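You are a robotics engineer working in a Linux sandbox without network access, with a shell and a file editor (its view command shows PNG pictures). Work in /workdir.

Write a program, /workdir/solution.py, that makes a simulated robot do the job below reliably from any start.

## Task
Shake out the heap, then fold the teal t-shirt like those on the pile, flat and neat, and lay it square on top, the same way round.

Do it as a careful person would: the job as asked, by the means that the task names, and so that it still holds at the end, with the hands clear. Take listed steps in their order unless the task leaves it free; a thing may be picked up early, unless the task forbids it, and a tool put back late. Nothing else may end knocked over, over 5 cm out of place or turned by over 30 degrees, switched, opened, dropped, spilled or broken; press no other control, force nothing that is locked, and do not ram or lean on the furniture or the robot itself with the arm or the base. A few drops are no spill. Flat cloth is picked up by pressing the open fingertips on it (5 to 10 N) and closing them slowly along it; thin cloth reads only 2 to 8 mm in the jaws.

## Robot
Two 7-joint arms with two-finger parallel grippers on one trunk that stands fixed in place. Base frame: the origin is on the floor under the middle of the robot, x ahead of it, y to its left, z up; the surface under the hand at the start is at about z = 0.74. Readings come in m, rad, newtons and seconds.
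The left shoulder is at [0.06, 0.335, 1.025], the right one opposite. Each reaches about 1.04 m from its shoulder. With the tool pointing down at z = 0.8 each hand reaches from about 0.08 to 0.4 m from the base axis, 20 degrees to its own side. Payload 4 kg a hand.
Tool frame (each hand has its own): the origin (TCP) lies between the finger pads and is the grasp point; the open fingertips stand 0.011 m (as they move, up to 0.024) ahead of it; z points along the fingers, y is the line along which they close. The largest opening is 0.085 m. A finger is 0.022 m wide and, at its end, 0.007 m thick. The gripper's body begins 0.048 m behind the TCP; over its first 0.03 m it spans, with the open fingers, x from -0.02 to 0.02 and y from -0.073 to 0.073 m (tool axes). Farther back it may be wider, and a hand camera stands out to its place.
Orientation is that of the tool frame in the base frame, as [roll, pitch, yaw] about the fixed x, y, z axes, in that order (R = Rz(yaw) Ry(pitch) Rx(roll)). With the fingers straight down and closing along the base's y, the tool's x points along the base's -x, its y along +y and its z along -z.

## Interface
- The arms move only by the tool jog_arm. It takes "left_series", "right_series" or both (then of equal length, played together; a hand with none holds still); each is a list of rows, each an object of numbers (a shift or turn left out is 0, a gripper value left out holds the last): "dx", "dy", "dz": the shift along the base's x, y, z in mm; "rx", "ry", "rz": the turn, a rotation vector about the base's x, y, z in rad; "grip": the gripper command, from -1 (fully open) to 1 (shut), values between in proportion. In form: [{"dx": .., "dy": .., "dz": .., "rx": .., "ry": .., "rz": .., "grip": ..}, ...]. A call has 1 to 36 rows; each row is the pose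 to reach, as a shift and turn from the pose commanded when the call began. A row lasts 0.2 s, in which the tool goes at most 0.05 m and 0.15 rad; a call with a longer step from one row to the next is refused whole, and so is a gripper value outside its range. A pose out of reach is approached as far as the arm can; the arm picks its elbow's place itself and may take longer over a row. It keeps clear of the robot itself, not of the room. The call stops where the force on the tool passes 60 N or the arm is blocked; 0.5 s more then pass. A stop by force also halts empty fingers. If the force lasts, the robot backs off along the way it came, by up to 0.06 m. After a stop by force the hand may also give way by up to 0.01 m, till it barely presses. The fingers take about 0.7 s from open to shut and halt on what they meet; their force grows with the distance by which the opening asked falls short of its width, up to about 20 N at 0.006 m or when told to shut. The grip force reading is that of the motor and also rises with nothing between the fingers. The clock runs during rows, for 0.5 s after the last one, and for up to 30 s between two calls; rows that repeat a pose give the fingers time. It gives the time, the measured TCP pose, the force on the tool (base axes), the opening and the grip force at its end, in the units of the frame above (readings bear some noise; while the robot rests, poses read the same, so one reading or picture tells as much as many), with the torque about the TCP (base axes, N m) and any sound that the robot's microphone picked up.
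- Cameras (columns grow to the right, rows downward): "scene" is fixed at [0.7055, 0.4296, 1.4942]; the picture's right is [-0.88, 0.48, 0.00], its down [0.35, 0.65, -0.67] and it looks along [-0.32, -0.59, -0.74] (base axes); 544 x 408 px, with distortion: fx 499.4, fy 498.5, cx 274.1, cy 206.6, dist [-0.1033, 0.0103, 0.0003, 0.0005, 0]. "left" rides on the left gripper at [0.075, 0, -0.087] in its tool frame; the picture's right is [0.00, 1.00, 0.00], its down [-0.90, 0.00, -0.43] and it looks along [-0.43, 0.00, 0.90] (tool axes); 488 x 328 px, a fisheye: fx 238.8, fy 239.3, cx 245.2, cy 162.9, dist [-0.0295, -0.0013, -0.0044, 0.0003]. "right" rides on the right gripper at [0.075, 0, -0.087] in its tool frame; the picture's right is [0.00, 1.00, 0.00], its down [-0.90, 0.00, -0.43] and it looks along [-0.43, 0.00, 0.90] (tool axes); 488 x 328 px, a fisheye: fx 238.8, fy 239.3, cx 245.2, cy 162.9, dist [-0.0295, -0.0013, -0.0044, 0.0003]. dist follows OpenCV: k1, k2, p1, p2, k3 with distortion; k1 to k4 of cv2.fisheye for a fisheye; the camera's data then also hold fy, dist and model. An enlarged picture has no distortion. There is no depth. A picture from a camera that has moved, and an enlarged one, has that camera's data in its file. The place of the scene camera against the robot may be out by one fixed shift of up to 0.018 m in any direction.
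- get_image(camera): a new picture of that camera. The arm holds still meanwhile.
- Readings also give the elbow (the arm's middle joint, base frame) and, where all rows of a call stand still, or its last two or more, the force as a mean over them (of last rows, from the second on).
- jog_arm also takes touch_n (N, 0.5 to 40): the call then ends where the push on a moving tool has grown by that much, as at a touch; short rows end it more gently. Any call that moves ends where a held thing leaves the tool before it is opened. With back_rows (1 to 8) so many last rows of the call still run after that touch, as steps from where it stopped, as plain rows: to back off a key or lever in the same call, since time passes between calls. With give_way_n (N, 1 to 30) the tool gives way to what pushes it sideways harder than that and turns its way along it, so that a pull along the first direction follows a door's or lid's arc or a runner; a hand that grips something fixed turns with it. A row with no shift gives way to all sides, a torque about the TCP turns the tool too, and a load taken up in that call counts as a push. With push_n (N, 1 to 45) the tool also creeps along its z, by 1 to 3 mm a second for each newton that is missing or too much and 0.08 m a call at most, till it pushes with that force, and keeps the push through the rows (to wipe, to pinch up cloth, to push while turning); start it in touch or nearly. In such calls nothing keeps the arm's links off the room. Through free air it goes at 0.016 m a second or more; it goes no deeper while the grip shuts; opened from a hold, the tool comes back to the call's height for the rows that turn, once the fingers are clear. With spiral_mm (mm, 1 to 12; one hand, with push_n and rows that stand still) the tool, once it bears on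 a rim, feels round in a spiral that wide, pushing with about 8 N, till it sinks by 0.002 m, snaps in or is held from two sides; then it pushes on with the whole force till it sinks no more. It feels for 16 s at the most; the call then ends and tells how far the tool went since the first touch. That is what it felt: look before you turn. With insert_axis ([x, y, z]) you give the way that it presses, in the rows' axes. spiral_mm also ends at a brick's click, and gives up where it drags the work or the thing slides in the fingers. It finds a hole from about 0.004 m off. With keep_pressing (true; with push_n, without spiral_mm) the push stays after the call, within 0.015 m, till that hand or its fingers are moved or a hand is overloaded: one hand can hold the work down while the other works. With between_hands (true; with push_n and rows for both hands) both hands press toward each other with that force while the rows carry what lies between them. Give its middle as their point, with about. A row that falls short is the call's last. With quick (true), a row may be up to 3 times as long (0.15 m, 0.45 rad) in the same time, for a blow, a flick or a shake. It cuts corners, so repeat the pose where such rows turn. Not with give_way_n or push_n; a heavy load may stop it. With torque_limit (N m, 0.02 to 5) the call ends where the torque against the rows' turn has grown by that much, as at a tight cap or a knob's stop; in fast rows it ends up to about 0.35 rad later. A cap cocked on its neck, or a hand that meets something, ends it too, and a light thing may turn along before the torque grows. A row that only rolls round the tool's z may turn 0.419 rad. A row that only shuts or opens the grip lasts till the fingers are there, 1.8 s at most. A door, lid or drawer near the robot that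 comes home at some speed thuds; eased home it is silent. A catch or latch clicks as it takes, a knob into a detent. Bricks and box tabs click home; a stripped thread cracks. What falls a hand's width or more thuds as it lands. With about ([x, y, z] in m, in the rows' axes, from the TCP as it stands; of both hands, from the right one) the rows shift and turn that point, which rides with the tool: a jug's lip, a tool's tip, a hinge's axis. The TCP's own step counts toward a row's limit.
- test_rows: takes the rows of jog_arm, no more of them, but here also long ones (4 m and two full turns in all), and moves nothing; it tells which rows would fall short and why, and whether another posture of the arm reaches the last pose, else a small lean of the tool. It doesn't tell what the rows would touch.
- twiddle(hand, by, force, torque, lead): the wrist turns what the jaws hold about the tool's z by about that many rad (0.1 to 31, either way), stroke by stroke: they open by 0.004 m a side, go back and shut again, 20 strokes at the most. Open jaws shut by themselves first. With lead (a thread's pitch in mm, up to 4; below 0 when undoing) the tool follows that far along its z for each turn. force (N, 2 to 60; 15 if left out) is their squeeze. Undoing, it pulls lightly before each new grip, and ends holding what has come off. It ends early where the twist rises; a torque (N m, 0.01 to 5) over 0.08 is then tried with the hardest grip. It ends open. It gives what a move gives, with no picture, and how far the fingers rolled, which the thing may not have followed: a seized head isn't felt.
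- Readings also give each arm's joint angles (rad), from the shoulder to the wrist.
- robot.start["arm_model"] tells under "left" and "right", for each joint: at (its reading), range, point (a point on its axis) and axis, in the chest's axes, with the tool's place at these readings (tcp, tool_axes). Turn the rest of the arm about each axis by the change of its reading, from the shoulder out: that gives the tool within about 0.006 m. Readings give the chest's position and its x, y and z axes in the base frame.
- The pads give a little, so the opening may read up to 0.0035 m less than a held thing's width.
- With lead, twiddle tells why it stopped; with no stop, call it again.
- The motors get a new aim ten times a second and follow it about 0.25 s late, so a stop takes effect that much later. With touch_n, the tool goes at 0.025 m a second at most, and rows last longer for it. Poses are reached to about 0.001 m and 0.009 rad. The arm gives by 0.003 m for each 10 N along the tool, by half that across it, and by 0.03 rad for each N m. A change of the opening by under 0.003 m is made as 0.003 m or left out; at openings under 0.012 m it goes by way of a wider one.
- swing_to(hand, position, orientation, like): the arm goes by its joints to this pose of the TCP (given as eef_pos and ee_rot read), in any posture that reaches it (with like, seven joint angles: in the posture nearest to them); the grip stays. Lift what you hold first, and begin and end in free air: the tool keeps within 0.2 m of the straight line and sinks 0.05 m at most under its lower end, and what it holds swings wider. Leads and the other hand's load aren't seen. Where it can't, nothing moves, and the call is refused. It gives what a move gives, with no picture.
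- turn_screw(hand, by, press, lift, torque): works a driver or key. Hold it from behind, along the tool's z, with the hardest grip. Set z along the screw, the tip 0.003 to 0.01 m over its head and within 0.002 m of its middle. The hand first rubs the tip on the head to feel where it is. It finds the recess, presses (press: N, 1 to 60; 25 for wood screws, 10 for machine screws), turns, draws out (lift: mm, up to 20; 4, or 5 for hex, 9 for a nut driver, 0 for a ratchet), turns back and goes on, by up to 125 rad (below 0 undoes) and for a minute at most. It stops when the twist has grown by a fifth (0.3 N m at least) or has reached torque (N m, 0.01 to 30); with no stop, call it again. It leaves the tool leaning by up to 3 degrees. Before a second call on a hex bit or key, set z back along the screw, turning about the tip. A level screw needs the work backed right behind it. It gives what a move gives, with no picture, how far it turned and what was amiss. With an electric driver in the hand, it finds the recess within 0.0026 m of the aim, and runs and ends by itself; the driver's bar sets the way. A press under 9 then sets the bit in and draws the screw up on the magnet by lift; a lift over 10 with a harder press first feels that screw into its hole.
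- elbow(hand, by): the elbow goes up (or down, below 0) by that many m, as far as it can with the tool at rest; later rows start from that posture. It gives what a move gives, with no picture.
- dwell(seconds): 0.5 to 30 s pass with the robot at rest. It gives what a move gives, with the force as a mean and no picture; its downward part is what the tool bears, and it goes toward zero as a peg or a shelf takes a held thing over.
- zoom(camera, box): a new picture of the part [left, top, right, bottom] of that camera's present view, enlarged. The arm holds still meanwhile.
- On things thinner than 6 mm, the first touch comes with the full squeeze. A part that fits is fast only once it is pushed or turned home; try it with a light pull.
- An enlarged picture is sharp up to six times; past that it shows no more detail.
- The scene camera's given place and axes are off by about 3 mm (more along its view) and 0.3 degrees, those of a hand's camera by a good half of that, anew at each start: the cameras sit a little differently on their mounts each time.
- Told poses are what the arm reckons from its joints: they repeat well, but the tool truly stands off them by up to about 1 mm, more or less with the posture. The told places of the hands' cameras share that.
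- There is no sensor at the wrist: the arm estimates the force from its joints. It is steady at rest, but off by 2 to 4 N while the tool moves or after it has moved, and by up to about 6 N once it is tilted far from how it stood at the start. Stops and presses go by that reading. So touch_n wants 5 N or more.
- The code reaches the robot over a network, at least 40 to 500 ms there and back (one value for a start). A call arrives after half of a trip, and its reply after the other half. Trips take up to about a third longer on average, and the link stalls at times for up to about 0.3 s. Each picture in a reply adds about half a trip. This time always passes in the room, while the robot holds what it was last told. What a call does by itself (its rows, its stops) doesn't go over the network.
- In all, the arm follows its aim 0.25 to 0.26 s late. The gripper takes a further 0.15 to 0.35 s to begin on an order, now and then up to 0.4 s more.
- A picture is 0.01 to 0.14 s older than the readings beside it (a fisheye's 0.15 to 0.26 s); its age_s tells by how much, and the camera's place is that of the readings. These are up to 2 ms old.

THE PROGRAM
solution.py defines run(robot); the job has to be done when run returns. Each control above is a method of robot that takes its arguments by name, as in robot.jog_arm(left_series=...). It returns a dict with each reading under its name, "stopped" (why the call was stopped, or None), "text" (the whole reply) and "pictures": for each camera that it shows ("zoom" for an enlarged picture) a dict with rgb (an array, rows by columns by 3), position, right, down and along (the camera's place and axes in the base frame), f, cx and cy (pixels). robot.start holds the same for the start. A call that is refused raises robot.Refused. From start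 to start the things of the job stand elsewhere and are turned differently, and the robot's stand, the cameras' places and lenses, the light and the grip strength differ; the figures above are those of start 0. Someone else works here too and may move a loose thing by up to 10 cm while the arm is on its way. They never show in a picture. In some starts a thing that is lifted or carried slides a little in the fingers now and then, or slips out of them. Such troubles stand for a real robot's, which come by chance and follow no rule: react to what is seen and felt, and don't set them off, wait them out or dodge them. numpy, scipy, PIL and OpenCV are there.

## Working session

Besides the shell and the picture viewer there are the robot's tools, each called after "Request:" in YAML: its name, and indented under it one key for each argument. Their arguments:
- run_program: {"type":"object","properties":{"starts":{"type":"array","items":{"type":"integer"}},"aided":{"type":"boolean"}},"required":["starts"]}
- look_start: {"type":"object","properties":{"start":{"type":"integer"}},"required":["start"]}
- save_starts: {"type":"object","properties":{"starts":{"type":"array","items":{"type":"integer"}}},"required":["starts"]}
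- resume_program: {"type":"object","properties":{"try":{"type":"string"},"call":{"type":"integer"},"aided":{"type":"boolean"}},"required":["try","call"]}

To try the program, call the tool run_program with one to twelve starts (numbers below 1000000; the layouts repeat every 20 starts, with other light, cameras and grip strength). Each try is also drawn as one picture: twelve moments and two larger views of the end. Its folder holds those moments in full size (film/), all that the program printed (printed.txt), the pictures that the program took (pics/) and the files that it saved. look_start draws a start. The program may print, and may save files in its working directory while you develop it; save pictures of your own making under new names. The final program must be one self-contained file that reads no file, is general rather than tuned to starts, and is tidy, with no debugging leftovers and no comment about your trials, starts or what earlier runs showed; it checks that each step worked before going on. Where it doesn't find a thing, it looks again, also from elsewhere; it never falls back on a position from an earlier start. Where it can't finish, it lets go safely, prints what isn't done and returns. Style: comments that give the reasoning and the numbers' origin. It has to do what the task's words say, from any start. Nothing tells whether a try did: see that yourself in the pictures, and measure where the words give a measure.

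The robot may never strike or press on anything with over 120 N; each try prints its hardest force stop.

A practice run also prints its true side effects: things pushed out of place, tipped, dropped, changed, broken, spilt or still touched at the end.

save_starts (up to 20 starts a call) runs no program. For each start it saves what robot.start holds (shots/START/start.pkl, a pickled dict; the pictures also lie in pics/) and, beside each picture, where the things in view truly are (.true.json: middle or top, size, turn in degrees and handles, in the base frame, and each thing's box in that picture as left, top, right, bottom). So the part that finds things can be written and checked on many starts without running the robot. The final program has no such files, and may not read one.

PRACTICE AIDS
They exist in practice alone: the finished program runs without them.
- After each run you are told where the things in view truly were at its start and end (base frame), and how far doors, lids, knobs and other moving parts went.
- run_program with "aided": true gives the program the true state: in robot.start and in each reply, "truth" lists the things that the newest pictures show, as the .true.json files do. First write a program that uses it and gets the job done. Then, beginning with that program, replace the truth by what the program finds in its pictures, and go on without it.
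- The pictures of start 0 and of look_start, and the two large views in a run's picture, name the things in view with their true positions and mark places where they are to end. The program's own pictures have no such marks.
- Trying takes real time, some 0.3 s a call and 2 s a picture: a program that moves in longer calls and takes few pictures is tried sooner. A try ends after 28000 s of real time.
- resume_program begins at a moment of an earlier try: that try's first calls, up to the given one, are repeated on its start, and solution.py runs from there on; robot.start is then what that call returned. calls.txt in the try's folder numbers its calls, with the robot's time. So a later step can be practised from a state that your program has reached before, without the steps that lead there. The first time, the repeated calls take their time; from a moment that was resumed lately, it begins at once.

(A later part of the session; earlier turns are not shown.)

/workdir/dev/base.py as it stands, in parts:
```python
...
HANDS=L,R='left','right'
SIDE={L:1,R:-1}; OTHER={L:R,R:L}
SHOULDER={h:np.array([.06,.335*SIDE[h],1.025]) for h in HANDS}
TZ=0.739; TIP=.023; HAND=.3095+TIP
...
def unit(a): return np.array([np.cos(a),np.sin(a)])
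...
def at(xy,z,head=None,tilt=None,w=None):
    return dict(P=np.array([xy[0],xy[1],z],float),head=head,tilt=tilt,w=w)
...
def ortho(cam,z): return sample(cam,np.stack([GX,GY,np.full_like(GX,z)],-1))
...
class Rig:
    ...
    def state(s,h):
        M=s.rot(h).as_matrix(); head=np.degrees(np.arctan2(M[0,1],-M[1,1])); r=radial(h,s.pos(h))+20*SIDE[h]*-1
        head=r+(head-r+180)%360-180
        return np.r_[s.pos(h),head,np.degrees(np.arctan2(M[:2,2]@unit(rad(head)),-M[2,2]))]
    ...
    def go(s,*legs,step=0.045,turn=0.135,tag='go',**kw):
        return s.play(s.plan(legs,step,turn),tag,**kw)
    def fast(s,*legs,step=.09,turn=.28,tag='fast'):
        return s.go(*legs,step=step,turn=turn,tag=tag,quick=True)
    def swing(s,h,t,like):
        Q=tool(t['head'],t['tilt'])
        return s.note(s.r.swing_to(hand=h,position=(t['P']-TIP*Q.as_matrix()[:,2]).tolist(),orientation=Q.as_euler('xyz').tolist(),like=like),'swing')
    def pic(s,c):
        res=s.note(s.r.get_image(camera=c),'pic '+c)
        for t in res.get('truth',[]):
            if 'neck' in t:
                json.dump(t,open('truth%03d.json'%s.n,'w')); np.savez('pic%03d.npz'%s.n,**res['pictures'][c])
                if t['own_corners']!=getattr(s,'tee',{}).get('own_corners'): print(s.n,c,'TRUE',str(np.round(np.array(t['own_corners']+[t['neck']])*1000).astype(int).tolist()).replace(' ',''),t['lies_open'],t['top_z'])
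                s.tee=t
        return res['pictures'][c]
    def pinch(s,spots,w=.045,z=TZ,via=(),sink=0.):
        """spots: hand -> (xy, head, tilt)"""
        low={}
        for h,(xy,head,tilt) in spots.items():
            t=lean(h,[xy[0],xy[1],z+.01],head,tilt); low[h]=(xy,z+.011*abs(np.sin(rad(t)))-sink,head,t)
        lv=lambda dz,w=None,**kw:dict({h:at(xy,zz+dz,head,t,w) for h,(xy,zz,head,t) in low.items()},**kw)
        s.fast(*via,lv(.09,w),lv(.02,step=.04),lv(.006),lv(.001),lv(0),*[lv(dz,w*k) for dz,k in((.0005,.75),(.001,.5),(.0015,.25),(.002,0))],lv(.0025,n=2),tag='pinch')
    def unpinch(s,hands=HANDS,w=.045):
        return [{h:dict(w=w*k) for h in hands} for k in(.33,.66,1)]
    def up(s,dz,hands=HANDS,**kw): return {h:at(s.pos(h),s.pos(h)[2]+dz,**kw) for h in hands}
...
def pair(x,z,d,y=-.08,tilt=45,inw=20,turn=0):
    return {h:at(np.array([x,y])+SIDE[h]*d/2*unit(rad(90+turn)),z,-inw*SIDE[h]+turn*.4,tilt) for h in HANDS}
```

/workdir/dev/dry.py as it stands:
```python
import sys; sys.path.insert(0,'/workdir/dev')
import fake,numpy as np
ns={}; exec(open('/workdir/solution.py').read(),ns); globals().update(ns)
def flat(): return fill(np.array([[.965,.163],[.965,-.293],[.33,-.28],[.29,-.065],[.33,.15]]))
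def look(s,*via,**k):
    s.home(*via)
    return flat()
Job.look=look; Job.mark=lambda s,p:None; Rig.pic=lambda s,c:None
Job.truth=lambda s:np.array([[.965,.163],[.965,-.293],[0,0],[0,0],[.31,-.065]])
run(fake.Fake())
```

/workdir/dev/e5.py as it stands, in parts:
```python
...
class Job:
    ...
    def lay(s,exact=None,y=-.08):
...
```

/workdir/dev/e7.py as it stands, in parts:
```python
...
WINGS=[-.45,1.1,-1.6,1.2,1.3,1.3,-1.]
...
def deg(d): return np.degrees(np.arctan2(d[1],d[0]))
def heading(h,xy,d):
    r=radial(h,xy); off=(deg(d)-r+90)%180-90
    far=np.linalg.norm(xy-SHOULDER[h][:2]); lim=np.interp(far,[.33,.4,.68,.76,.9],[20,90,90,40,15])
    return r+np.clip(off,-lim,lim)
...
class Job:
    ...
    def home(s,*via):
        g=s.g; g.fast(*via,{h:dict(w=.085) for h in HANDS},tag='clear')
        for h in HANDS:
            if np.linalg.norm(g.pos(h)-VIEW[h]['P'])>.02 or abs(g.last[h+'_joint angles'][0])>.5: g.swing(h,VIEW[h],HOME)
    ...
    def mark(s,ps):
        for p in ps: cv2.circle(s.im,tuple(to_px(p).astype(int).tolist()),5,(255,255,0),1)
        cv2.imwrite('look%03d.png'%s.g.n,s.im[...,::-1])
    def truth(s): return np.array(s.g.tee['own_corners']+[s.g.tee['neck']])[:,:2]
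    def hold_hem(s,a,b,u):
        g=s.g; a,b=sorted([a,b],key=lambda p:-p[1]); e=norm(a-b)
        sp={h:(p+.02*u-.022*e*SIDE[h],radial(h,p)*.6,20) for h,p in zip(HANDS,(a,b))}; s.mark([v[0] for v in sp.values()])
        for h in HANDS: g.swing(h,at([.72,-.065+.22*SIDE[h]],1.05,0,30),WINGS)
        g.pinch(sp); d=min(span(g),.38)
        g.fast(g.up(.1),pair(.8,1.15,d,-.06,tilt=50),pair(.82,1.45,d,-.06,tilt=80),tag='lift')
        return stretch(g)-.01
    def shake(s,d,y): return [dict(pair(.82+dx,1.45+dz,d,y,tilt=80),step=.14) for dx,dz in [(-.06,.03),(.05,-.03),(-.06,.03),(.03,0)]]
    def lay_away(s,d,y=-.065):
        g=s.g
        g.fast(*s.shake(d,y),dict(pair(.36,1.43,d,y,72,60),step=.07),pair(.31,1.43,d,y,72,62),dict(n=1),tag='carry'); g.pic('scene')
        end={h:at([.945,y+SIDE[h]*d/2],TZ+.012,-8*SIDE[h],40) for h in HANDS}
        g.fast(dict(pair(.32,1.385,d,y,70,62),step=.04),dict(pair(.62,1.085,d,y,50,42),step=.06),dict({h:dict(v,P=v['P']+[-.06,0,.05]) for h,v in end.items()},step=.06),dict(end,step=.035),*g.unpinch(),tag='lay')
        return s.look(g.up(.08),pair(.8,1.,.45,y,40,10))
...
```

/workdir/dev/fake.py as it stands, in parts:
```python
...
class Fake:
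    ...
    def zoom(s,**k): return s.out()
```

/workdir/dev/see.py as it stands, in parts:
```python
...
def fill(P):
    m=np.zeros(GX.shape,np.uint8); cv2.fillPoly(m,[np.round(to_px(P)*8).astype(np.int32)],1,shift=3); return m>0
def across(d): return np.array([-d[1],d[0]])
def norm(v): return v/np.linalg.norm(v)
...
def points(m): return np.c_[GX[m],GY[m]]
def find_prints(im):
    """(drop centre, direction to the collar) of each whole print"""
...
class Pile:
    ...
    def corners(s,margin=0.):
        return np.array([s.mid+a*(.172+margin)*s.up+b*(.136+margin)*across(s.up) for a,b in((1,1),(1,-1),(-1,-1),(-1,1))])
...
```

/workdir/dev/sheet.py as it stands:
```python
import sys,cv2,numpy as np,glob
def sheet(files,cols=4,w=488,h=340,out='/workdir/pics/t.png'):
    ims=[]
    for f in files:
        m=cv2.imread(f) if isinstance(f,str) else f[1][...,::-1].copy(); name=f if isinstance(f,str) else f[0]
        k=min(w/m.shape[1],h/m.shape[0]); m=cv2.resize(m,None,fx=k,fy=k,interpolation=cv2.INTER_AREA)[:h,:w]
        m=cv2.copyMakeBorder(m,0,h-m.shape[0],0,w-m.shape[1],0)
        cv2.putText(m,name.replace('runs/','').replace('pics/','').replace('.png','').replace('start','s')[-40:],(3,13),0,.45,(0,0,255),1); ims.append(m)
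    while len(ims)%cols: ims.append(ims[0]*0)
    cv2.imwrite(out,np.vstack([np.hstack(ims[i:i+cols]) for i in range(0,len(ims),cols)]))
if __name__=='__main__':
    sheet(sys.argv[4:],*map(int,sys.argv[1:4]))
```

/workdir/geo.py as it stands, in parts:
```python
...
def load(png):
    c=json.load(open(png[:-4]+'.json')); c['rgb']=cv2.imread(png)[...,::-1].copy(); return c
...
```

View /workdir/pics/t.png

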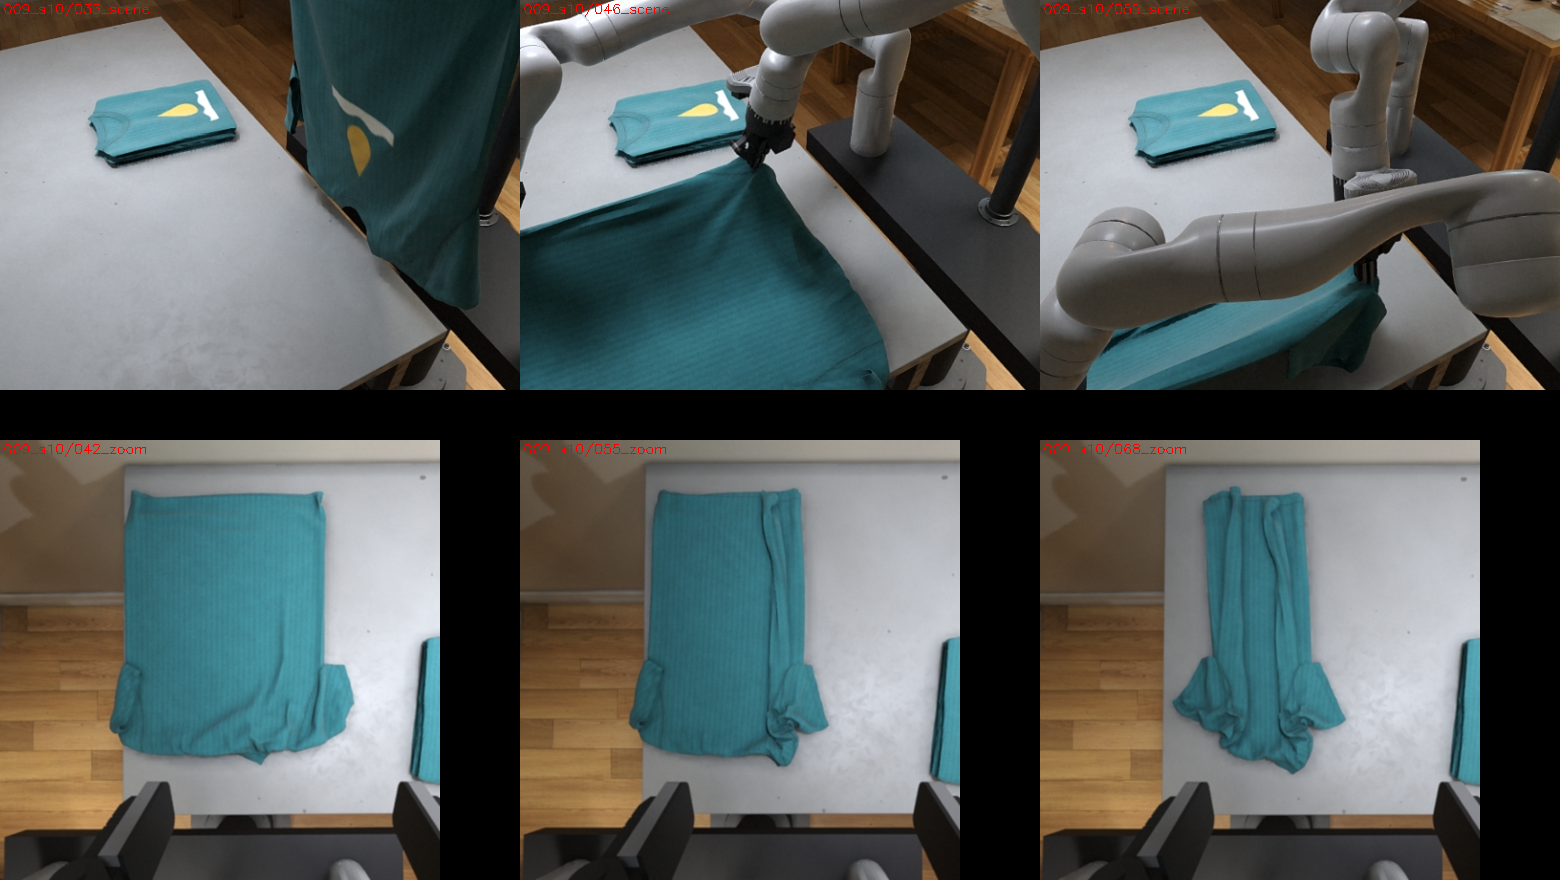

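```bash
cd /workdir && cat > dev/t3.py <<'EOF'
import json,numpy as np
for n in range(20):
    for c in('right','scene','left'):
        T=[t for t in json.load(open(f'/workdir/shots/{n}/pics/000_{c}.true.json'))['things'] if t['name'].startswith('folded')] 
        if T: break
    if not T: print(n,'-'); continue
    t=max(T,key=lambda t:t['middle'][2]) if 'middle' in T[0] else T[0]
    if n==0: print(T)
    print(n,[ (np.round(t.get('middle',t.get('top')),3).tolist(),t.get('turn')) for t in T])
EOF
python3 dev/t3.py 2>&1 | cut -c1-400
```

```text
0 -
1 -
2 -
3 -
4 -
5 -
6 -
7 -
8 -
Traceback (most recent call last):
  File "/workdir/dev/t3.py", line 9, in <module>
    print(n,[ (np.round(t.get('middle',t.get('top')),3).tolist(),t.get('turn')) for t in T])
               ~~~~~~~~^^^^^^^^^^^^^^^^^^^^^^^^^^^^^^^^
TypeError: unsupported operand type(s) for *: 'NoneType' and 'float'
```

```bash
cd /workdir && cat > dev/t3.py <<'EOF'
import json,pickle,numpy as np
ns={}; exec(open('/workdir/dev/base.py').read()+open('/workdir/dev/see.py').read(),ns); globals().update(ns)
for n in range(20):
    S=pickle.load(open(f'/workdir/shots/{n}/start.pkl','rb')); o=[]
    for c in('right','scene'):
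        for d,u in find_prints(ortho(S['pictures'][c],TZ+.04)):
            if d[1]<-.35:
                p=Pile(d,u); q=p.mid+.16*u+.11*across(u); o.append((c,p.mid.round(3).tolist(),round(np.degrees(np.arctan2(u[1],u[0]))),'reach %.3f'%np.linalg.norm(q-SHOULDER[L][:2]),'left edge %.3f'%p.corners()[:,1].max()))
    print(n,o[:1])
EOF
python3 dev/t3.py 2>&1 | cut -c1-400; python3 -c "
import json
for n in (9,12):
  for c in ('scene','right'): print([ {k:v for k,v in t.items() if k!='box'} for t in json.load(open(f'/workdir/shots/{n}/pics/000_{c}.true.json'))['things'] if t['name'].startswith('fold')])"
```

```text
0 [('right', [0.45, -0.598], 4, 'reach 0.977', 'left edge -0.451')]
1 [('right', [0.441, -0.628], 9, 'reach 0.980', 'left edge -0.467')]
2 [('right', [0.429, -0.55], -1, 'reach 0.942', 'left edge -0.411')]
3 [('right', [0.453, -0.549], 15, 'reach 0.901', 'left edge -0.373')]
4 [('right', [0.441, -0.539], -2, 'reach 0.944', 'left edge -0.396')]
5 []
6 [('right', [0.438, -0.574], -7, 'reach 0.986', 'left edge -0.418')]
7 [('right', [0.448, -0.5], -2, 'reach 0.914', 'left edge -0.360')]
8 [('right', [0.455, -0.504], 16, 'reach 0.861', 'left edge -0.325')]
9 [('right', [0.449, -0.535], -5, 'reach 0.956', 'left edge -0.383')]
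10 [('right', [0.443, -0.632], -6, 'reach 1.035', 'left edge -0.478')]
11 []
12 [('right', [0.45, -0.648], -13, 'reach 1.074', 'left edge -0.478')]
13 [('right', [0.42, -0.573], -3, 'reach 0.963', 'left edge -0.429')]
14 []
15 [('right', [0.46, -0.518], 9, 'reach 0.901', 'left edge -0.357')]
16 [('right', [0.444, -0.613], 9, 'reach 0.968', 'left edge -0.451')]
17 [('right', [0.456, -0.624], 9, 'reach 0.984', 'left edge -0.462')]
18 [('right', [0.446, -0.638], 10, 'reach 0.989', 'left edge -0.475')]
19 []
[{'name': 'folded t-shirt', 'centre': [0.452, -0.538, 0.769], 'size': [0.286, 0.372, 0.02], 'yaw': -96.0, 'tilt': 0, 'foot_top_z': [0.76, 0.779]}, {'name': 'folded t-shirt', 'centre': [0.465, -0.543, 0.749], 'size': [0.286, 0.372, 0.02], 'yaw': -97.0, 'tilt': 0, 'foot_top_z': [0.736, 0.762]}]
[{'name': 'folded t-shirt', 'centre': [0.452, -0.538, 0.769], 'size': [0.286, 0.372, 0.02], 'yaw': -96.0, 'tilt': 0, 'foot_top_z': [0.76, 0.779]}, {'name': 'folded t-shirt', 'centre': [0.465, -0.543, 0.749], 'size': [0.286, 0.372, 0.02], 'yaw': -97.0, 'tilt': 0, 'foot_top_z': [0.736, 0.762]}]
[]
[]
```

```bash
cd /workdir && python3 - <<'EOF'
s=open('dev/e7.py').read()
s=s[:s.index("    def lay_away")]
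s=s.replace("        for h in HANDS: g.swing(h,at([.72,-.065+.22*SIDE[h]],1.05,0,30),WINGS)\n","")
s+='''    def lay(s,d,y=-.065):
        g=s.g
        g.fast(*s.shake(d,y),dict(pair(.96,1.43,d,y,88),step=.04),dict(n=4),dict(pair(.9,1.38,d,y,80),step=.045),dict(pair(.34,.835,d,y,10),step=.06),dict(pair(.258,TZ+.012,d,y,-18),step=.035),*g.unpinch(),tag='lay')
        return s.look(g.up(.08),pair(.45,1.05,.45,y,20,10))
    def frame(s):
        T=s.truth(); s.o=T[:2].mean(0); s.u=norm(T[4]-s.o); s.len=np.linalg.norm(T[4]-s.o)+.016
        print('frame',s.o.round(3),s.u.round(3),round(s.len,3))
    def fold_under(s,side,m):
        g=s.g; far=OTHER[side]; out=across(s.u)*SIDE[side]; P=points(m)-s.o; a,b=P@s.u,P@out
        t=a[abs(b-.135)<.01]; sp={side:s.o+out*.135+s.u*(t.min()+.018),far:s.o+out*.135+s.u*(t.max()-.018)}
        s.mark(sp.values()); hd=deg(s.u)
        via={side:at([.4,sp[side][1]+.1*SIDE[side]],1.0,hd,0),far:at([.7,sp[far][1]*.5-.1*SIDE[side]],1.1,None,40)}
        g.pinch({side:(sp[side],hd,-15),far:(sp[far],heading(far,sp[far],s.u),10)},w=.04,via=[via])
        leg=lambda u,v,**k:dict({h:at(sp[h]-out*u+s.u*(.008 if h==far else -.008),TZ+.006+v) for h in HANDS},**k)
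        g.go(leg(.015,.03),leg(.19,.24),leg(.17,.25),leg(.2,.235),leg(.19,.24),step=.035,tag='raise'); g.pic('scene')
        g.go(leg(.15,.2),leg(.03,.04),leg(.014,.006),*g.unpinch(w=.03),step=.025,tag='fold')
        return s.look(g.up(.06),via)
    def place(s,m):
        g=s.g; P=points(m)-s.o; v=across(s.u); a,b=P@s.u,P@v; t=a.max()-.35; bb=b[abs(a-t)<.02]; mid=s.o+s.u*t+v*(bb.max()+bb.min())/2
        sp={h:mid+v*.1*SIDE[h] for h in HANDS}; s.mark(sp.values()); hd=deg(s.u)
        g.pinch({h:(sp[h],hd-80*SIDE[h],0) for h in HANDS},w=.05,z=TZ+.004,via=[{h:at(sp[h]+v*.06*SIDE[h],1.05,hd-60*SIDE[h],15) for h in HANDS}])
        leg=lambda c,u,z,tl=None,hd=None,**k:dict({h:at(c+across(u)*.104*SIDE[h],z,hd and hd[h],tl) for h in HANDS},**k)
        g.go(leg(mid,s.u,TZ+.05,10),leg(mid+s.u*.06,s.u,1.17,45,{L:-65,R:60}),step=.035,tag='lift'); g.pic('scene')
        p=s.pile; top=TZ+.04; c0=p.mid+p.up*.19; c1=p.mid-p.up*.16; hd={L:-55,R:10}
        g.go(leg(c0,p.up,top+.38,75,hd),dict(n=4),tag='carry',step=.035); g.pic('scene')
        g.go(leg(c0-p.up*.04,p.up,top+.32,70),leg(c1+p.up*.03,p.up,top+.05,35,{L:-70,R:-30}),leg(c1,p.up,top+.018,30),*g.unpinch(w=.035),step=.025,tag='place')
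        return s.look(g.up(.08),{L:at([.5,-.1],1.1,-40,40),R:at([.5,-.5],1.1,-20,30)})
def run(robot):
    j=Job(Rig(robot)); m=j.look(); T=j.truth(); j.frame()
    d=j.hold_hem(T[0],T[1],j.u); m=j.lay(d); j.frame()
    m=j.fold_under(R,m); m=j.fold_under(L,m); j.place(m); robot.zoom(camera='right',box=[290,60,450,220])
'''
open('dev/e8.py','w').write(s)
s=open('dev/dry.py').read()
s=s[:s.index('def flat')]+'''state=[0]
def flat(): return fill(np.array([[.24,.163],[.24,-.293],[.87,-.28],[.91,-.065],[.87,.15]]))
def look(s,*via,**k):
    s.home(*via); state[0]+=1; a=np.radians(float(sys.argv[3])); s.pile=Pile(np.array([float(sys.argv[1]),float(sys.argv[2])])-.055*unit(a),unit(a))
    return flat()
Job.look=look; Job.mark=lambda s,p:None; Rig.pic=lambda s,c:None
Job.truth=lambda s:np.array([[.8,.163],[.8,-.293],[0,0],[0,0],[.31,-.065]] if state[0]<2 else [[.24,.163],[.24,-.293],[0,0],[0,0],[.895,-.065]])
run(fake.Fake())
'''
open('dev/dry.py','w').write(s)
EOF
cat dev/base.py dev/see.py dev/e8.py > solution.py; cd /tmp/w && python3 /workdir/dev/dry.py .443 -.632 -6| grep -v swing
```

```text
      gap 0.23 low 0.97 q1 [0.1 0. ] [0.1 0. ] 
1 clear(1) t=1/0  l[415,198,1098,-180,0] w85 F0 q0.1 r[442,-126,1032,180,0] w85 F0 q0.0
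frame [ 0.8   -0.065] [-1. -0.] 0.506
      gap 0.23 low 0.84 q1 [-0.1 -0.2] [ 0.1 -0. ] 
4 pinch(19) t=5/0  l[780,141,745,-8,20] w85 F0 q0.1 r[780,-271,745,2,20] w85 F0 q-0.0
      gap 0.32 low 0.89 q1 [-0.1 -0.5] [ 0.1 -0. ] 
5 lift(10) t=8/0  l[820,130,1450,-20,80] w85 F0 q-0.1 r[820,-250,1450,20,80] w85 F0 q-0.5
      gap 0.35 low 0.97 q1 [-0.2 -0.5] [-0.1 -0.5] 
6 stretch(32) t=15/0  l[820,150,1450,-20,80] w85 F0 q-0.2 r[820,-270,1450,20,80] w85 F0 q-0.5
span 0.420
      gap 0.25 low 0.85 q1 [-0.2 -0.8] [0.4 0. ] 
7 lay(34) t=22/1  l[258,140,751,-20,-18] w85 F0 q0.4 r[258,-270,751,20,-18] w85 F0 q0.0
      gap 0.25 low 0.93 q1 [ 0.2 -0.4] [ 0.3 -0.1] 
8 clear(6) t=24/1  l[450,160,1050,-10,20] w85 F0 q0.2 r[450,-290,1050,10,20] w85 F0 q-0.4
frame [ 0.24  -0.065] [ 1. -0.] 0.671
      gap 0.16 low 0.78 q1 [ 0.1 -0.3] [0.6 0.2] <<<<<<
11 pinch(21) t=29/1  l[868,-200,751,-19,59] w85 F0 q0.6 r[258,-200,744,0,-15] w85 F0 q0.2
      gap 0.13 low 0.79 q1 [0.3 0.3] [0.6 0.6] <<<<<<
12 raise(13) t=32/1  l[876,-10,985,-19,59] w85 F0 q0.3 r[250,-10,985,0,-15] w85 F0 q0.6
      gap 0.12 low 0.78 q1 [0.4 0.3] [0.7 0.6] <<<<<<
13 fold(16) t=36/1  l[876,-186,751,-19,60] w85 F0 q0.7 r[250,-186,751,0,-15] w85 F0 q0.3
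      gap 0.16 low 0.84 q1 [0.2 0. ] [0.6 0.3] 
14 clear(7) t=38/1  l[700,0,1100,-19,40] w85 F0 q0.2 r[400,-300,1000,0,0] w85 F0 q0.0
      gap 0.14 low 0.82 q1 [-0.1 -0.1] [0.5 0.4] 
17 pinch(20) t=42/1  l[258,70,744,0,-15] w85 F0 q0.5 r[868,70,748,12,39] w85 F0 q0.4
      gap 0.10 low 0.85 q1 [0.5 0. ] [0.9 0.4] 
18 raise(12) t=45/1  l[250,-120,985,0,-15] w85 F0 q0.9 r[876,-120,985,12,39] w85 F0 q0.1
      gap 0.11 low 0.82 q1 [0.7 0.1] [0.8 0.5] 
19 fold(16) t=49/1  l[250,56,751,0,-15] w85 F0 q0.7 r[876,56,751,12,39] w85 F0 q0.5
      gap 0.14 low 0.88 q1 [0.4 0.2] [0.7 0.4] 
20 clear(6) t=51/1  l[400,170,1000,0,0] w85 F0 q0.4 r[700,-65,1100,12,40] w85 F0 q0.2
      gap -0.02 low 0.85 q1 [-0.2 -0.2] [0.3 0.2] <<<<<<
23 pinch(19) t=55/1  l[560,34,746,-80,0] w85 F0 q0.3 r[560,-166,746,80,0] w85 F0 q0.2
      gap 0.01 low 0.87 q1 [-0.3 -0.5] [0.2 0.1] <<<<<<
24 lift(14) t=59/1  l[620,38,1170,-65,45] w85 F0 q-0.3 r[620,-170,1170,60,45] w85 F0 q-0.5
      gap 0.18 low 0.97 q1 [-0.2 -1.4] [ 0.9 -0.6] 
25 carry(22) t=64/1  l[643,-548,1159,-55,97] w85 F0 q0.9 r[621,-755,1159,10,75] w85 F0 q-1.4
      gap 0.08 low 0.88 q1 [ 0.9 -1.6] [ 1.1 -1.4] 
26 place(27) t=70/2  l[295,-512,797,-70,33] w85 F0 q1.1 r[273,-719,797,-30,30] w85 F0 q-1.5
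      gap 0.08 low 0.96 q1 [ 0.1 -1.4] [ 1.1 -0.7] 
27 clear(8) t=72/2  l[500,-100,1100,-40,40] w85 F0 q0.1 r[500,-500,1100,-20,30] w85 F0 q-0.7
```

```bash
cd /workdir && python3 - <<'EOF'
s=open('dev/e8.py').read()
s=s.replace("g.pinch({h:(sp[h],hd-80*SIDE[h],0) for h in HANDS},w=.05,z=TZ+.004,via=[{h:at(sp[h]+v*.06*SIDE[h],1.05,hd-60*SIDE[h],15) for h in HANDS}])",
"g.pinch({L:(sp[L],hd-80,30),R:(sp[R],hd-85,0)},w=.05,z=TZ+.003,via=[{L:at(sp[L]+v*.06,1.05,hd-60,30),R:at(sp[R]-v*.08,1.05,hd-60,10)}])")
s=s.replace("leg(mid,s.u,TZ+.05,10),leg(mid+s.u*.06,s.u,1.17,45,{L:-65,R:60})","leg(mid,s.u,TZ+.05),leg(mid+s.u*.06,s.u,1.17,None,{L:-70,R:-75})")
s=s.replace("hd={L:-55,R:10}","hd={L:-55,R:-50}").replace("top+.38,75,hd","top+.38,None,hd").replace("top+.32,70)","top+.32,50)").replace("top+.05,35,{L:-70,R:-30}),leg(c1,p.up,top+.018,30)","top+.05,20,{L:-76,R:-80}),leg(c1,p.up,top+.018,10)")
open('dev/e8.py','w').write(s)
EOF
cat dev/base.py dev/see.py dev/e8.py > solution.py; cd /tmp/w && python3 /workdir/dev/dry.py .443 -.632 -6| grep -v swing | tail -10
```

```text
      gap 0.11 low 0.83 q1 [-0.2 -0.1] [-0.1  0.2] 
23 pinch(19) t=55/1  l[560,34,750,-80,30] w85 F0 q-0.1 r[560,-166,745,-85,0] w85 F0 q0.2
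      gap -0.06 low 0.85 q1 [-0.1  0.2] [0.1 0.9] <<<<<<
24 lift(14) t=59/1  l[620,38,1170,-70,30] w85 F0 q0.1 r[620,-170,1170,-75,81] w85 F0 q0.9
      gap -0.03 low 0.97 q1 [ 0.1 -0.2] [0.9 0.9] <<<<<<
25 carry(22) t=64/1  l[643,-548,1159,-55,97] w85 F0 q0.9 r[621,-755,1159,-50,81] w85 F0 q-0.2
      gap -0.00 low 0.88 q1 [ 0.9 -0.3] [1.1 0.3] <<<<<<
26 place(28) t=70/1  l[295,-512,797,-76,32] w85 F0 q1.1 r[273,-719,797,-80,10] w85 F0 q-0.3
      gap -0.03 low 0.96 q1 [ 0.1 -0.2] [1.1 1. ] <<<<<<
27 clear(8) t=72/1  l[500,-100,1100,-40,40] w85 F0 q0.1 r[500,-500,1100,-20,30] w85 F0 q1.0
```

```bash
cd /workdir && python3 - <<'EOF'
s=open('dev/e8.py').read()
s=s.replace("leg(mid+s.u*.06,s.u,1.17,None,{L:-70,R:-75})","leg(mid+s.u*.03,s.u,.95,None,{L:-75,R:-65}),leg(mid+s.u*.04,s.u,1.15,None,{L:-65,R:-25})")
s=s.replace("hd={L:-55,R:-50}","hd={L:-55,R:-35}").replace("{L:-76,R:-80}","{L:-76,R:-75}").replace("R:at([.5,-.5],1.1,-20,30)","R:at([.5,-.55],1.1,-20,30)").replace("L:at([.5,-.1],1.1,-40,40)","L:at([.5,0],1.1,-40,40)")
open('dev/e8.py','w').write(s)
EOF
cat dev/base.py dev/see.py dev/e8.py > solution.py; cd /tmp/w && python3 /workdir/dev/dry.py .443 -.632 -6| grep -v swing | tail -10
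```

```text
      gap 0.11 low 0.83 q1 [-0.2 -0.1] [-0.1  0.2] 
23 pinch(19) t=55/2  l[560,34,750,-80,30] w85 F0 q-0.1 r[560,-166,745,-85,0] w85 F0 q0.2
      gap 0.11 low 0.85 q1 [-0.1  0.1] [0.1 0.2] 
24 lift(14) t=59/2  l[600,38,1150,-65,30] w85 F0 q0.1 r[600,-170,1150,-25,7] w85 F0 q0.2
      gap 0.12 low 0.97 q1 [ 0.1 -0.7] [0.9 0.2] 
25 carry(22) t=64/2  l[643,-548,1159,-55,97] w85 F0 q0.9 r[621,-755,1159,-35,26] w85 F0 q-0.7
      gap 0.07 low 0.88 q1 [ 0.9 -0.9] [ 1.5 -0.5] 
26 place(27) t=70/2  l[295,-512,797,-76,32] w85 F0 q1.5 r[273,-719,797,-75,10] w85 F0 q-0.9
      gap 0.07 low 0.96 q1 [ 1.5 -0.8] [ 1.6 -0.5] 
27 clear(9) t=72/2  l[500,0,1100,-40,40] w85 F0 q1.6 r[500,-550,1100,-20,30] w85 F0 q-0.5
```

Request:
resume_program:
  try: "007_start10"
  call: 11
  aided: true

```text
start 10: the program ran to its end; ended at 190 s after 48 calls; force stops 1, the hardest at 60 N; side effects: none; picture: runs/010_start10/film.png
truly, at the start (base frame, m): teal t-shirt middle [0.498, -0.122, 0.78], its own corners (two of the hem, then the upper outer ends) [[0.372, -0.118, 0.742], [0.519, -0.111, 0.741], [0.4, -0.244, 0.741], [0.42, -0.058, 0.741]], the middle of its top edge [0.633, -0.152, 0.743], 13% lying open
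truly, at the end (base frame, m): teal t-shirt middle [0.449, -0.63, 0.787], its own corners (two of the hem, then the upper outer ends) [[0.576, -0.563, 0.791], [0.529, -0.787, 0.76], [0.521, -0.811, 0.789], [0.588, -0.512, 0.788]], the middle of its top edge [0.607, -0.634, 0.781], 34% lying open
2 swing t=121/329  l[360,140,1350,0,27] w85 F1 q0.1 r[359,-180,1351,0,27] w85 F-1 q-0.1
     ['stops so far: 1, the hardest at 60 N']
23 left TRUE [[282,168,746],[299,-221,755],[728,-69,745],[705,185,663],[840,-56,742]] 0.68 0.776
26 pinch(20) t=128/368  l[248,78,747,0,-15] w4 F10 q0.4 r[823,79,748,7,32] w4 F1 q0.5
     ['stops so far: 1, the hardest at 60 N']
27 raise(12) t=132/390  l[240,-111,982,0,-15] w4 F-1 q0.7 r[830,-110,983,7,32] w4 F-2 q0.1
     ['stops so far: 1, the hardest at 60 N']
28 scene TRUE [[287,-76,915],[300,-221,754],[727,-69,746],[724,-80,769],[842,-125,861]] 0.22 0.997
29 fold(16) t=137/420  l[239,65,751,0,-16] w30 F1 q0.4 r[830,65,751,7,32] w30 F0 q0.4
     ['stops so far: 1, the hardest at 60 N']
30 clear(6) t=141/433  l[400,179,1000,0,0] w85 F1 q-0.1 r[700,-60,1100,7,40] w85 F-1 q0.1
     ['stops so far: 1, the hardest at 60 N']
31 swing t=144/436  l[360,140,1350,0,27] w85 F0 q0.2 r[700,-60,1100,7,40] w85 F-0 q0.1
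     ['stops so far: 1, the hardest at 60 N']
32 swing t=147/439  l[360,140,1350,0,27] w85 F1 q0.2 r[360,-179,1351,0,27] w85 F-0 q-0.1
     ['stops so far: 1, the hardest at 60 N']
33 left TRUE [[301,76,742],[300,-221,753],[727,-70,745],[723,-87,745],[839,-37,742]] 0.51 0.785
36 pinch(19) t=160/509  l[512,47,750,-80,30] w3 F2 q-0.1 r[513,-153,745,-85,0] w4 F3 q0.1
     ['stops so far: 1, the hardest at 60 N']
37 lift(14) t=164/538  l[552,51,1150,-65,30] w3 F0 q-0.1 r[551,-157,1150,-25,1] w4 F-2 q0.1
     ['stops so far: 1, the hardest at 60 N']
38 scene TRUE [[500,119,828],[525,-241,840],[551,-176,872],[555,20,862],[554,-39,827]] 0.11 1.165
39 carry(23) t=170/587  l[650,-548,1157,-55,96] w3 F1 q1.0 r[629,-755,1158,-35,27] w4 F-1 q-0.8
     ['stops so far: 1, the hardest at 60 N']
40 scene TRUE [[585,-560,825],[570,-808,853],[642,-787,887],[667,-560,856],[655,-636,847]] 0.11 1.177
41 place(27) t=177/665  l[303,-511,799,-76,33] w35 F1 q1.4 r[282,-719,797,-75,10] w35 F-0 q-1.3
     ['stops so far: 1, the hardest at 60 N']
42 clear(9) t=181/677  l[500,0,1100,-40,40] w85 F2 q1.2 r[499,-550,1100,-20,30] w85 F0 q-1.4
     ['stops so far: 1, the hardest at 60 N']
43 swing t=186/682  l[360,140,1350,0,27] w85 F1 q0.1 r[499,-549,1100,-20,30] w85 F0 q-1.4
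     ['stops so far: 1, the hardest at 60 N']
44 swing t=190/686  l[360,140,1350,0,27] w85 F2 q0.1 r[360,-180,1351,0,27] w85 F-1 q-0.1
     ['stops so far: 1, the hardest at 60 N']
45 left TRUE [[576,-563,791],[529,-787,760],[521,-811,789],[588,-512,788],[607,-634,781]] 0.34 0.819
```

```bash
cd /workdir; python3 dev/sheet.py 3 520 400 $(ls runs/010_start10/pics/*scene.png) $(ls runs/010_start10/pics/*zoom.png | tail -5)
```

```text
(no output)
```

View /workdir/pics/t.png

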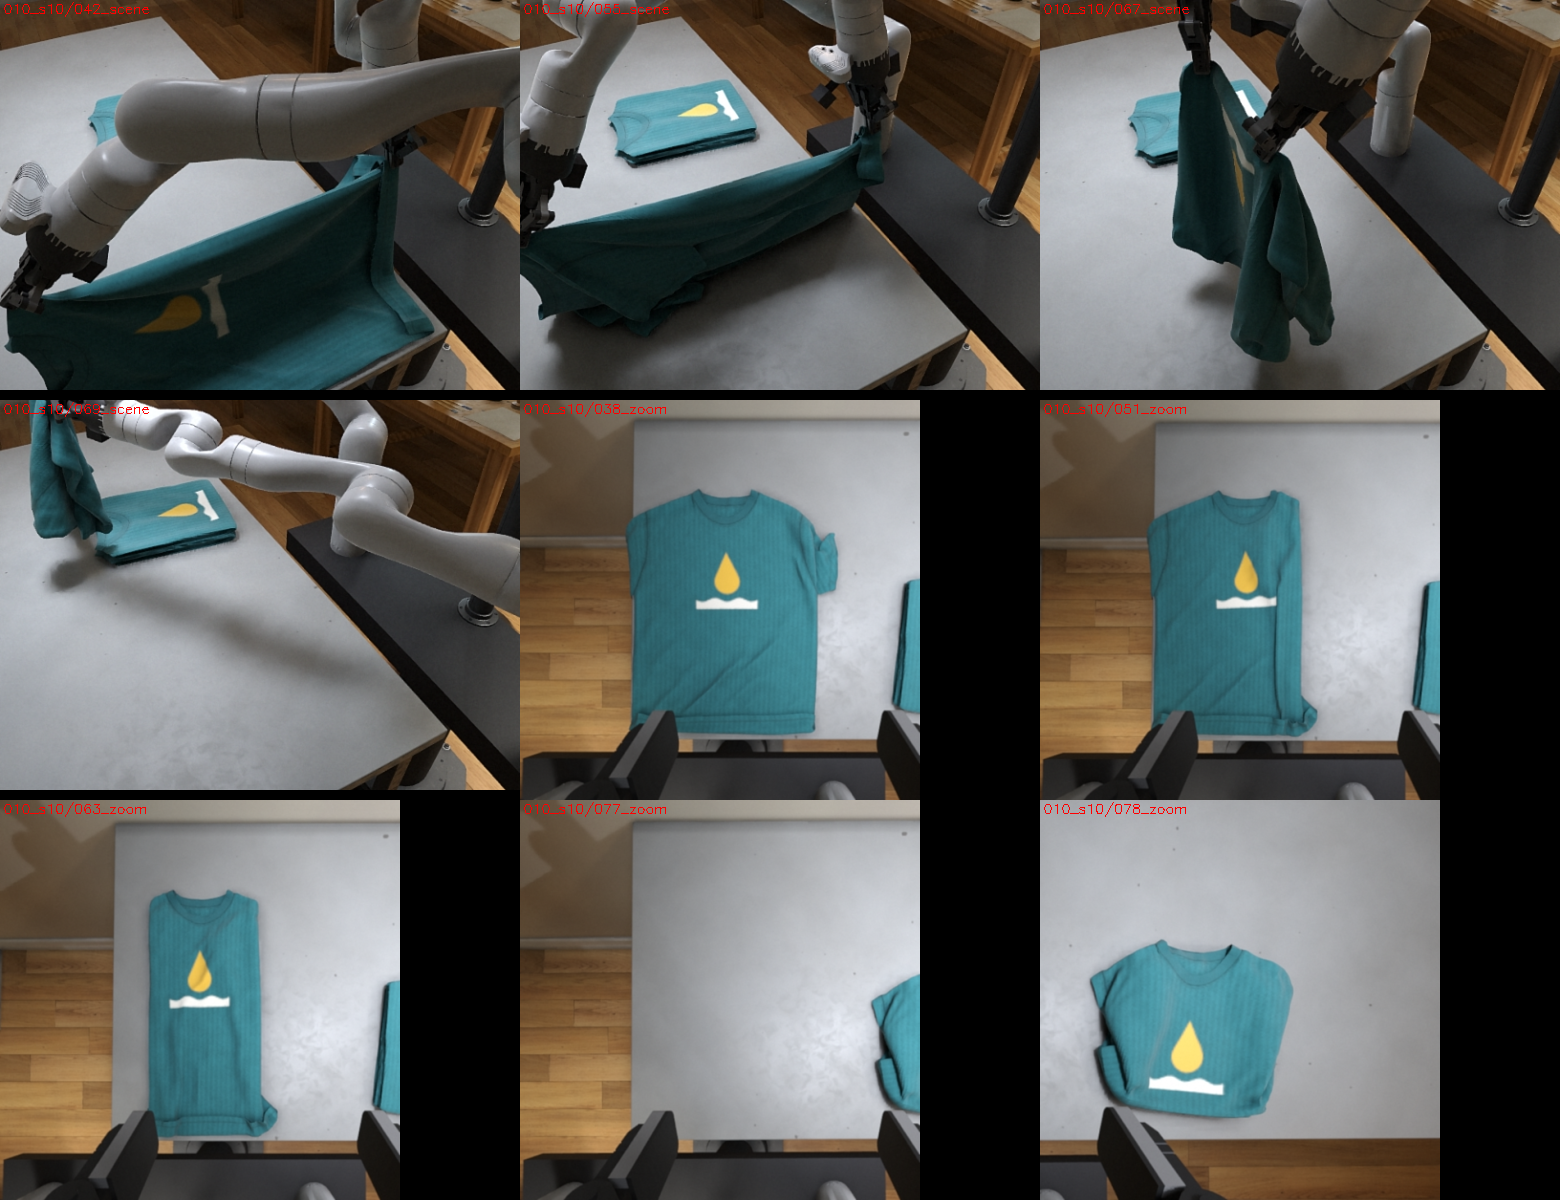

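```bash
cd /workdir; grep -v "stops so far" runs/010_start10/printed.txt | sed -n 5,22p | cut -c1-260; grep -m1 "stops so far" runs/010_start10/printed.txt; python3 dev/sheet.py 4 400 300 runs/010_start10/film/*.png; ls runs/010_start10/film
```

```text
7 lift(10) t=70/77  l[821,131,1448,-20,80] w4 F2 q-0.2 r[820,-250,1449,20,80] w3 F-1 q-0.5
8 stretch(33) t=73/92 row 12 (right hand): touch as was as l[819,168,1448,-21,80] w4 F0 q-0.4 r[819,-287,1448,21,80] w3 F-1 q-0.6
span 0.455
9 lay(34) t=81/140 row 32 (right hand): the force on th l[261,160,752,-20,-18] w14 F1 q0.1 r[261,-290,752,20,-18] w15 F-2 q-0.1
10 clear(6) t=84/150  l[450,159,1052,-10,20] w85 F-1 q-0.6 r[449,-290,1050,10,20] w85 F-0 q-0.7
11 swing t=88/154  l[360,140,1350,0,27] w85 F-1 q0.0 r[449,-290,1050,10,20] w85 F-0 q-0.7
12 swing t=91/156  l[360,140,1350,0,27] w85 F-1 q0.0 r[360,-180,1350,0,27] w85 F-2 q-0.2
13 left TRUE [[278,171,746],[274,-284,745],[731,-319,741],[705,187,663],[837,-56,742]] 0.84 0.773
frame [ 0.276 -0.056] [1.    0.001] 0.577
16 pinch(20) t=103/237  l[817,-190,750,-19,43] w4 F3 q0.6 r[247,-191,747,0,-15] w4 F12 q0.2
17 raise(12) t=106/273  l[826,-1,984,-19,43] w4 F0 q0.1 r[237,-3,983,0,-15] w3 F-2 q0.5
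18 scene TRUE [[282,168,746],[286,-42,945],[727,-39,781],[704,185,663],[838,16,841]] 0.39 0.996
19 fold(16) t=111/310  l[827,-177,751,-19,43] w30 F3 q0.5 r[237,-177,751,0,-15] w30 F-0 q0.2
20 clear(7) t=114/321  l[700,4,1101,-20,40] w85 F2 q0.1 r[401,-291,1000,0,0] w85 F-1 q-0.2
21 swing t=118/326  l[360,140,1350,0,27] w85 F-0 q0.1 r[401,-291,1000,0,0] w85 F-0 q-0.2
22 swing t=121/329  l[360,140,1350,0,27] w85 F1 q0.1 r[359,-180,1351,0,27] w85 F-1 q-0.1
23 left TRUE [[282,168,746],[299,-221,755],[728,-69,745],[705,185,663],[840,-56,742]] 0.68 0.776
26 pinch(20) t=128/368  l[248,78,747,0,-15] w4 F10 q0.4 r[823,79,748,7,32] w4 F1 q0.5
     ['stops so far: 1, the hardest at 60 N']
00_45s.png
01_67s.png
02_73s.png
03_88s.png
04_103s.png
05_114s.png
06_121s.png
07_132s.png
08_141s.png
09_164s.png
10_170s.png
11_190s.png
```

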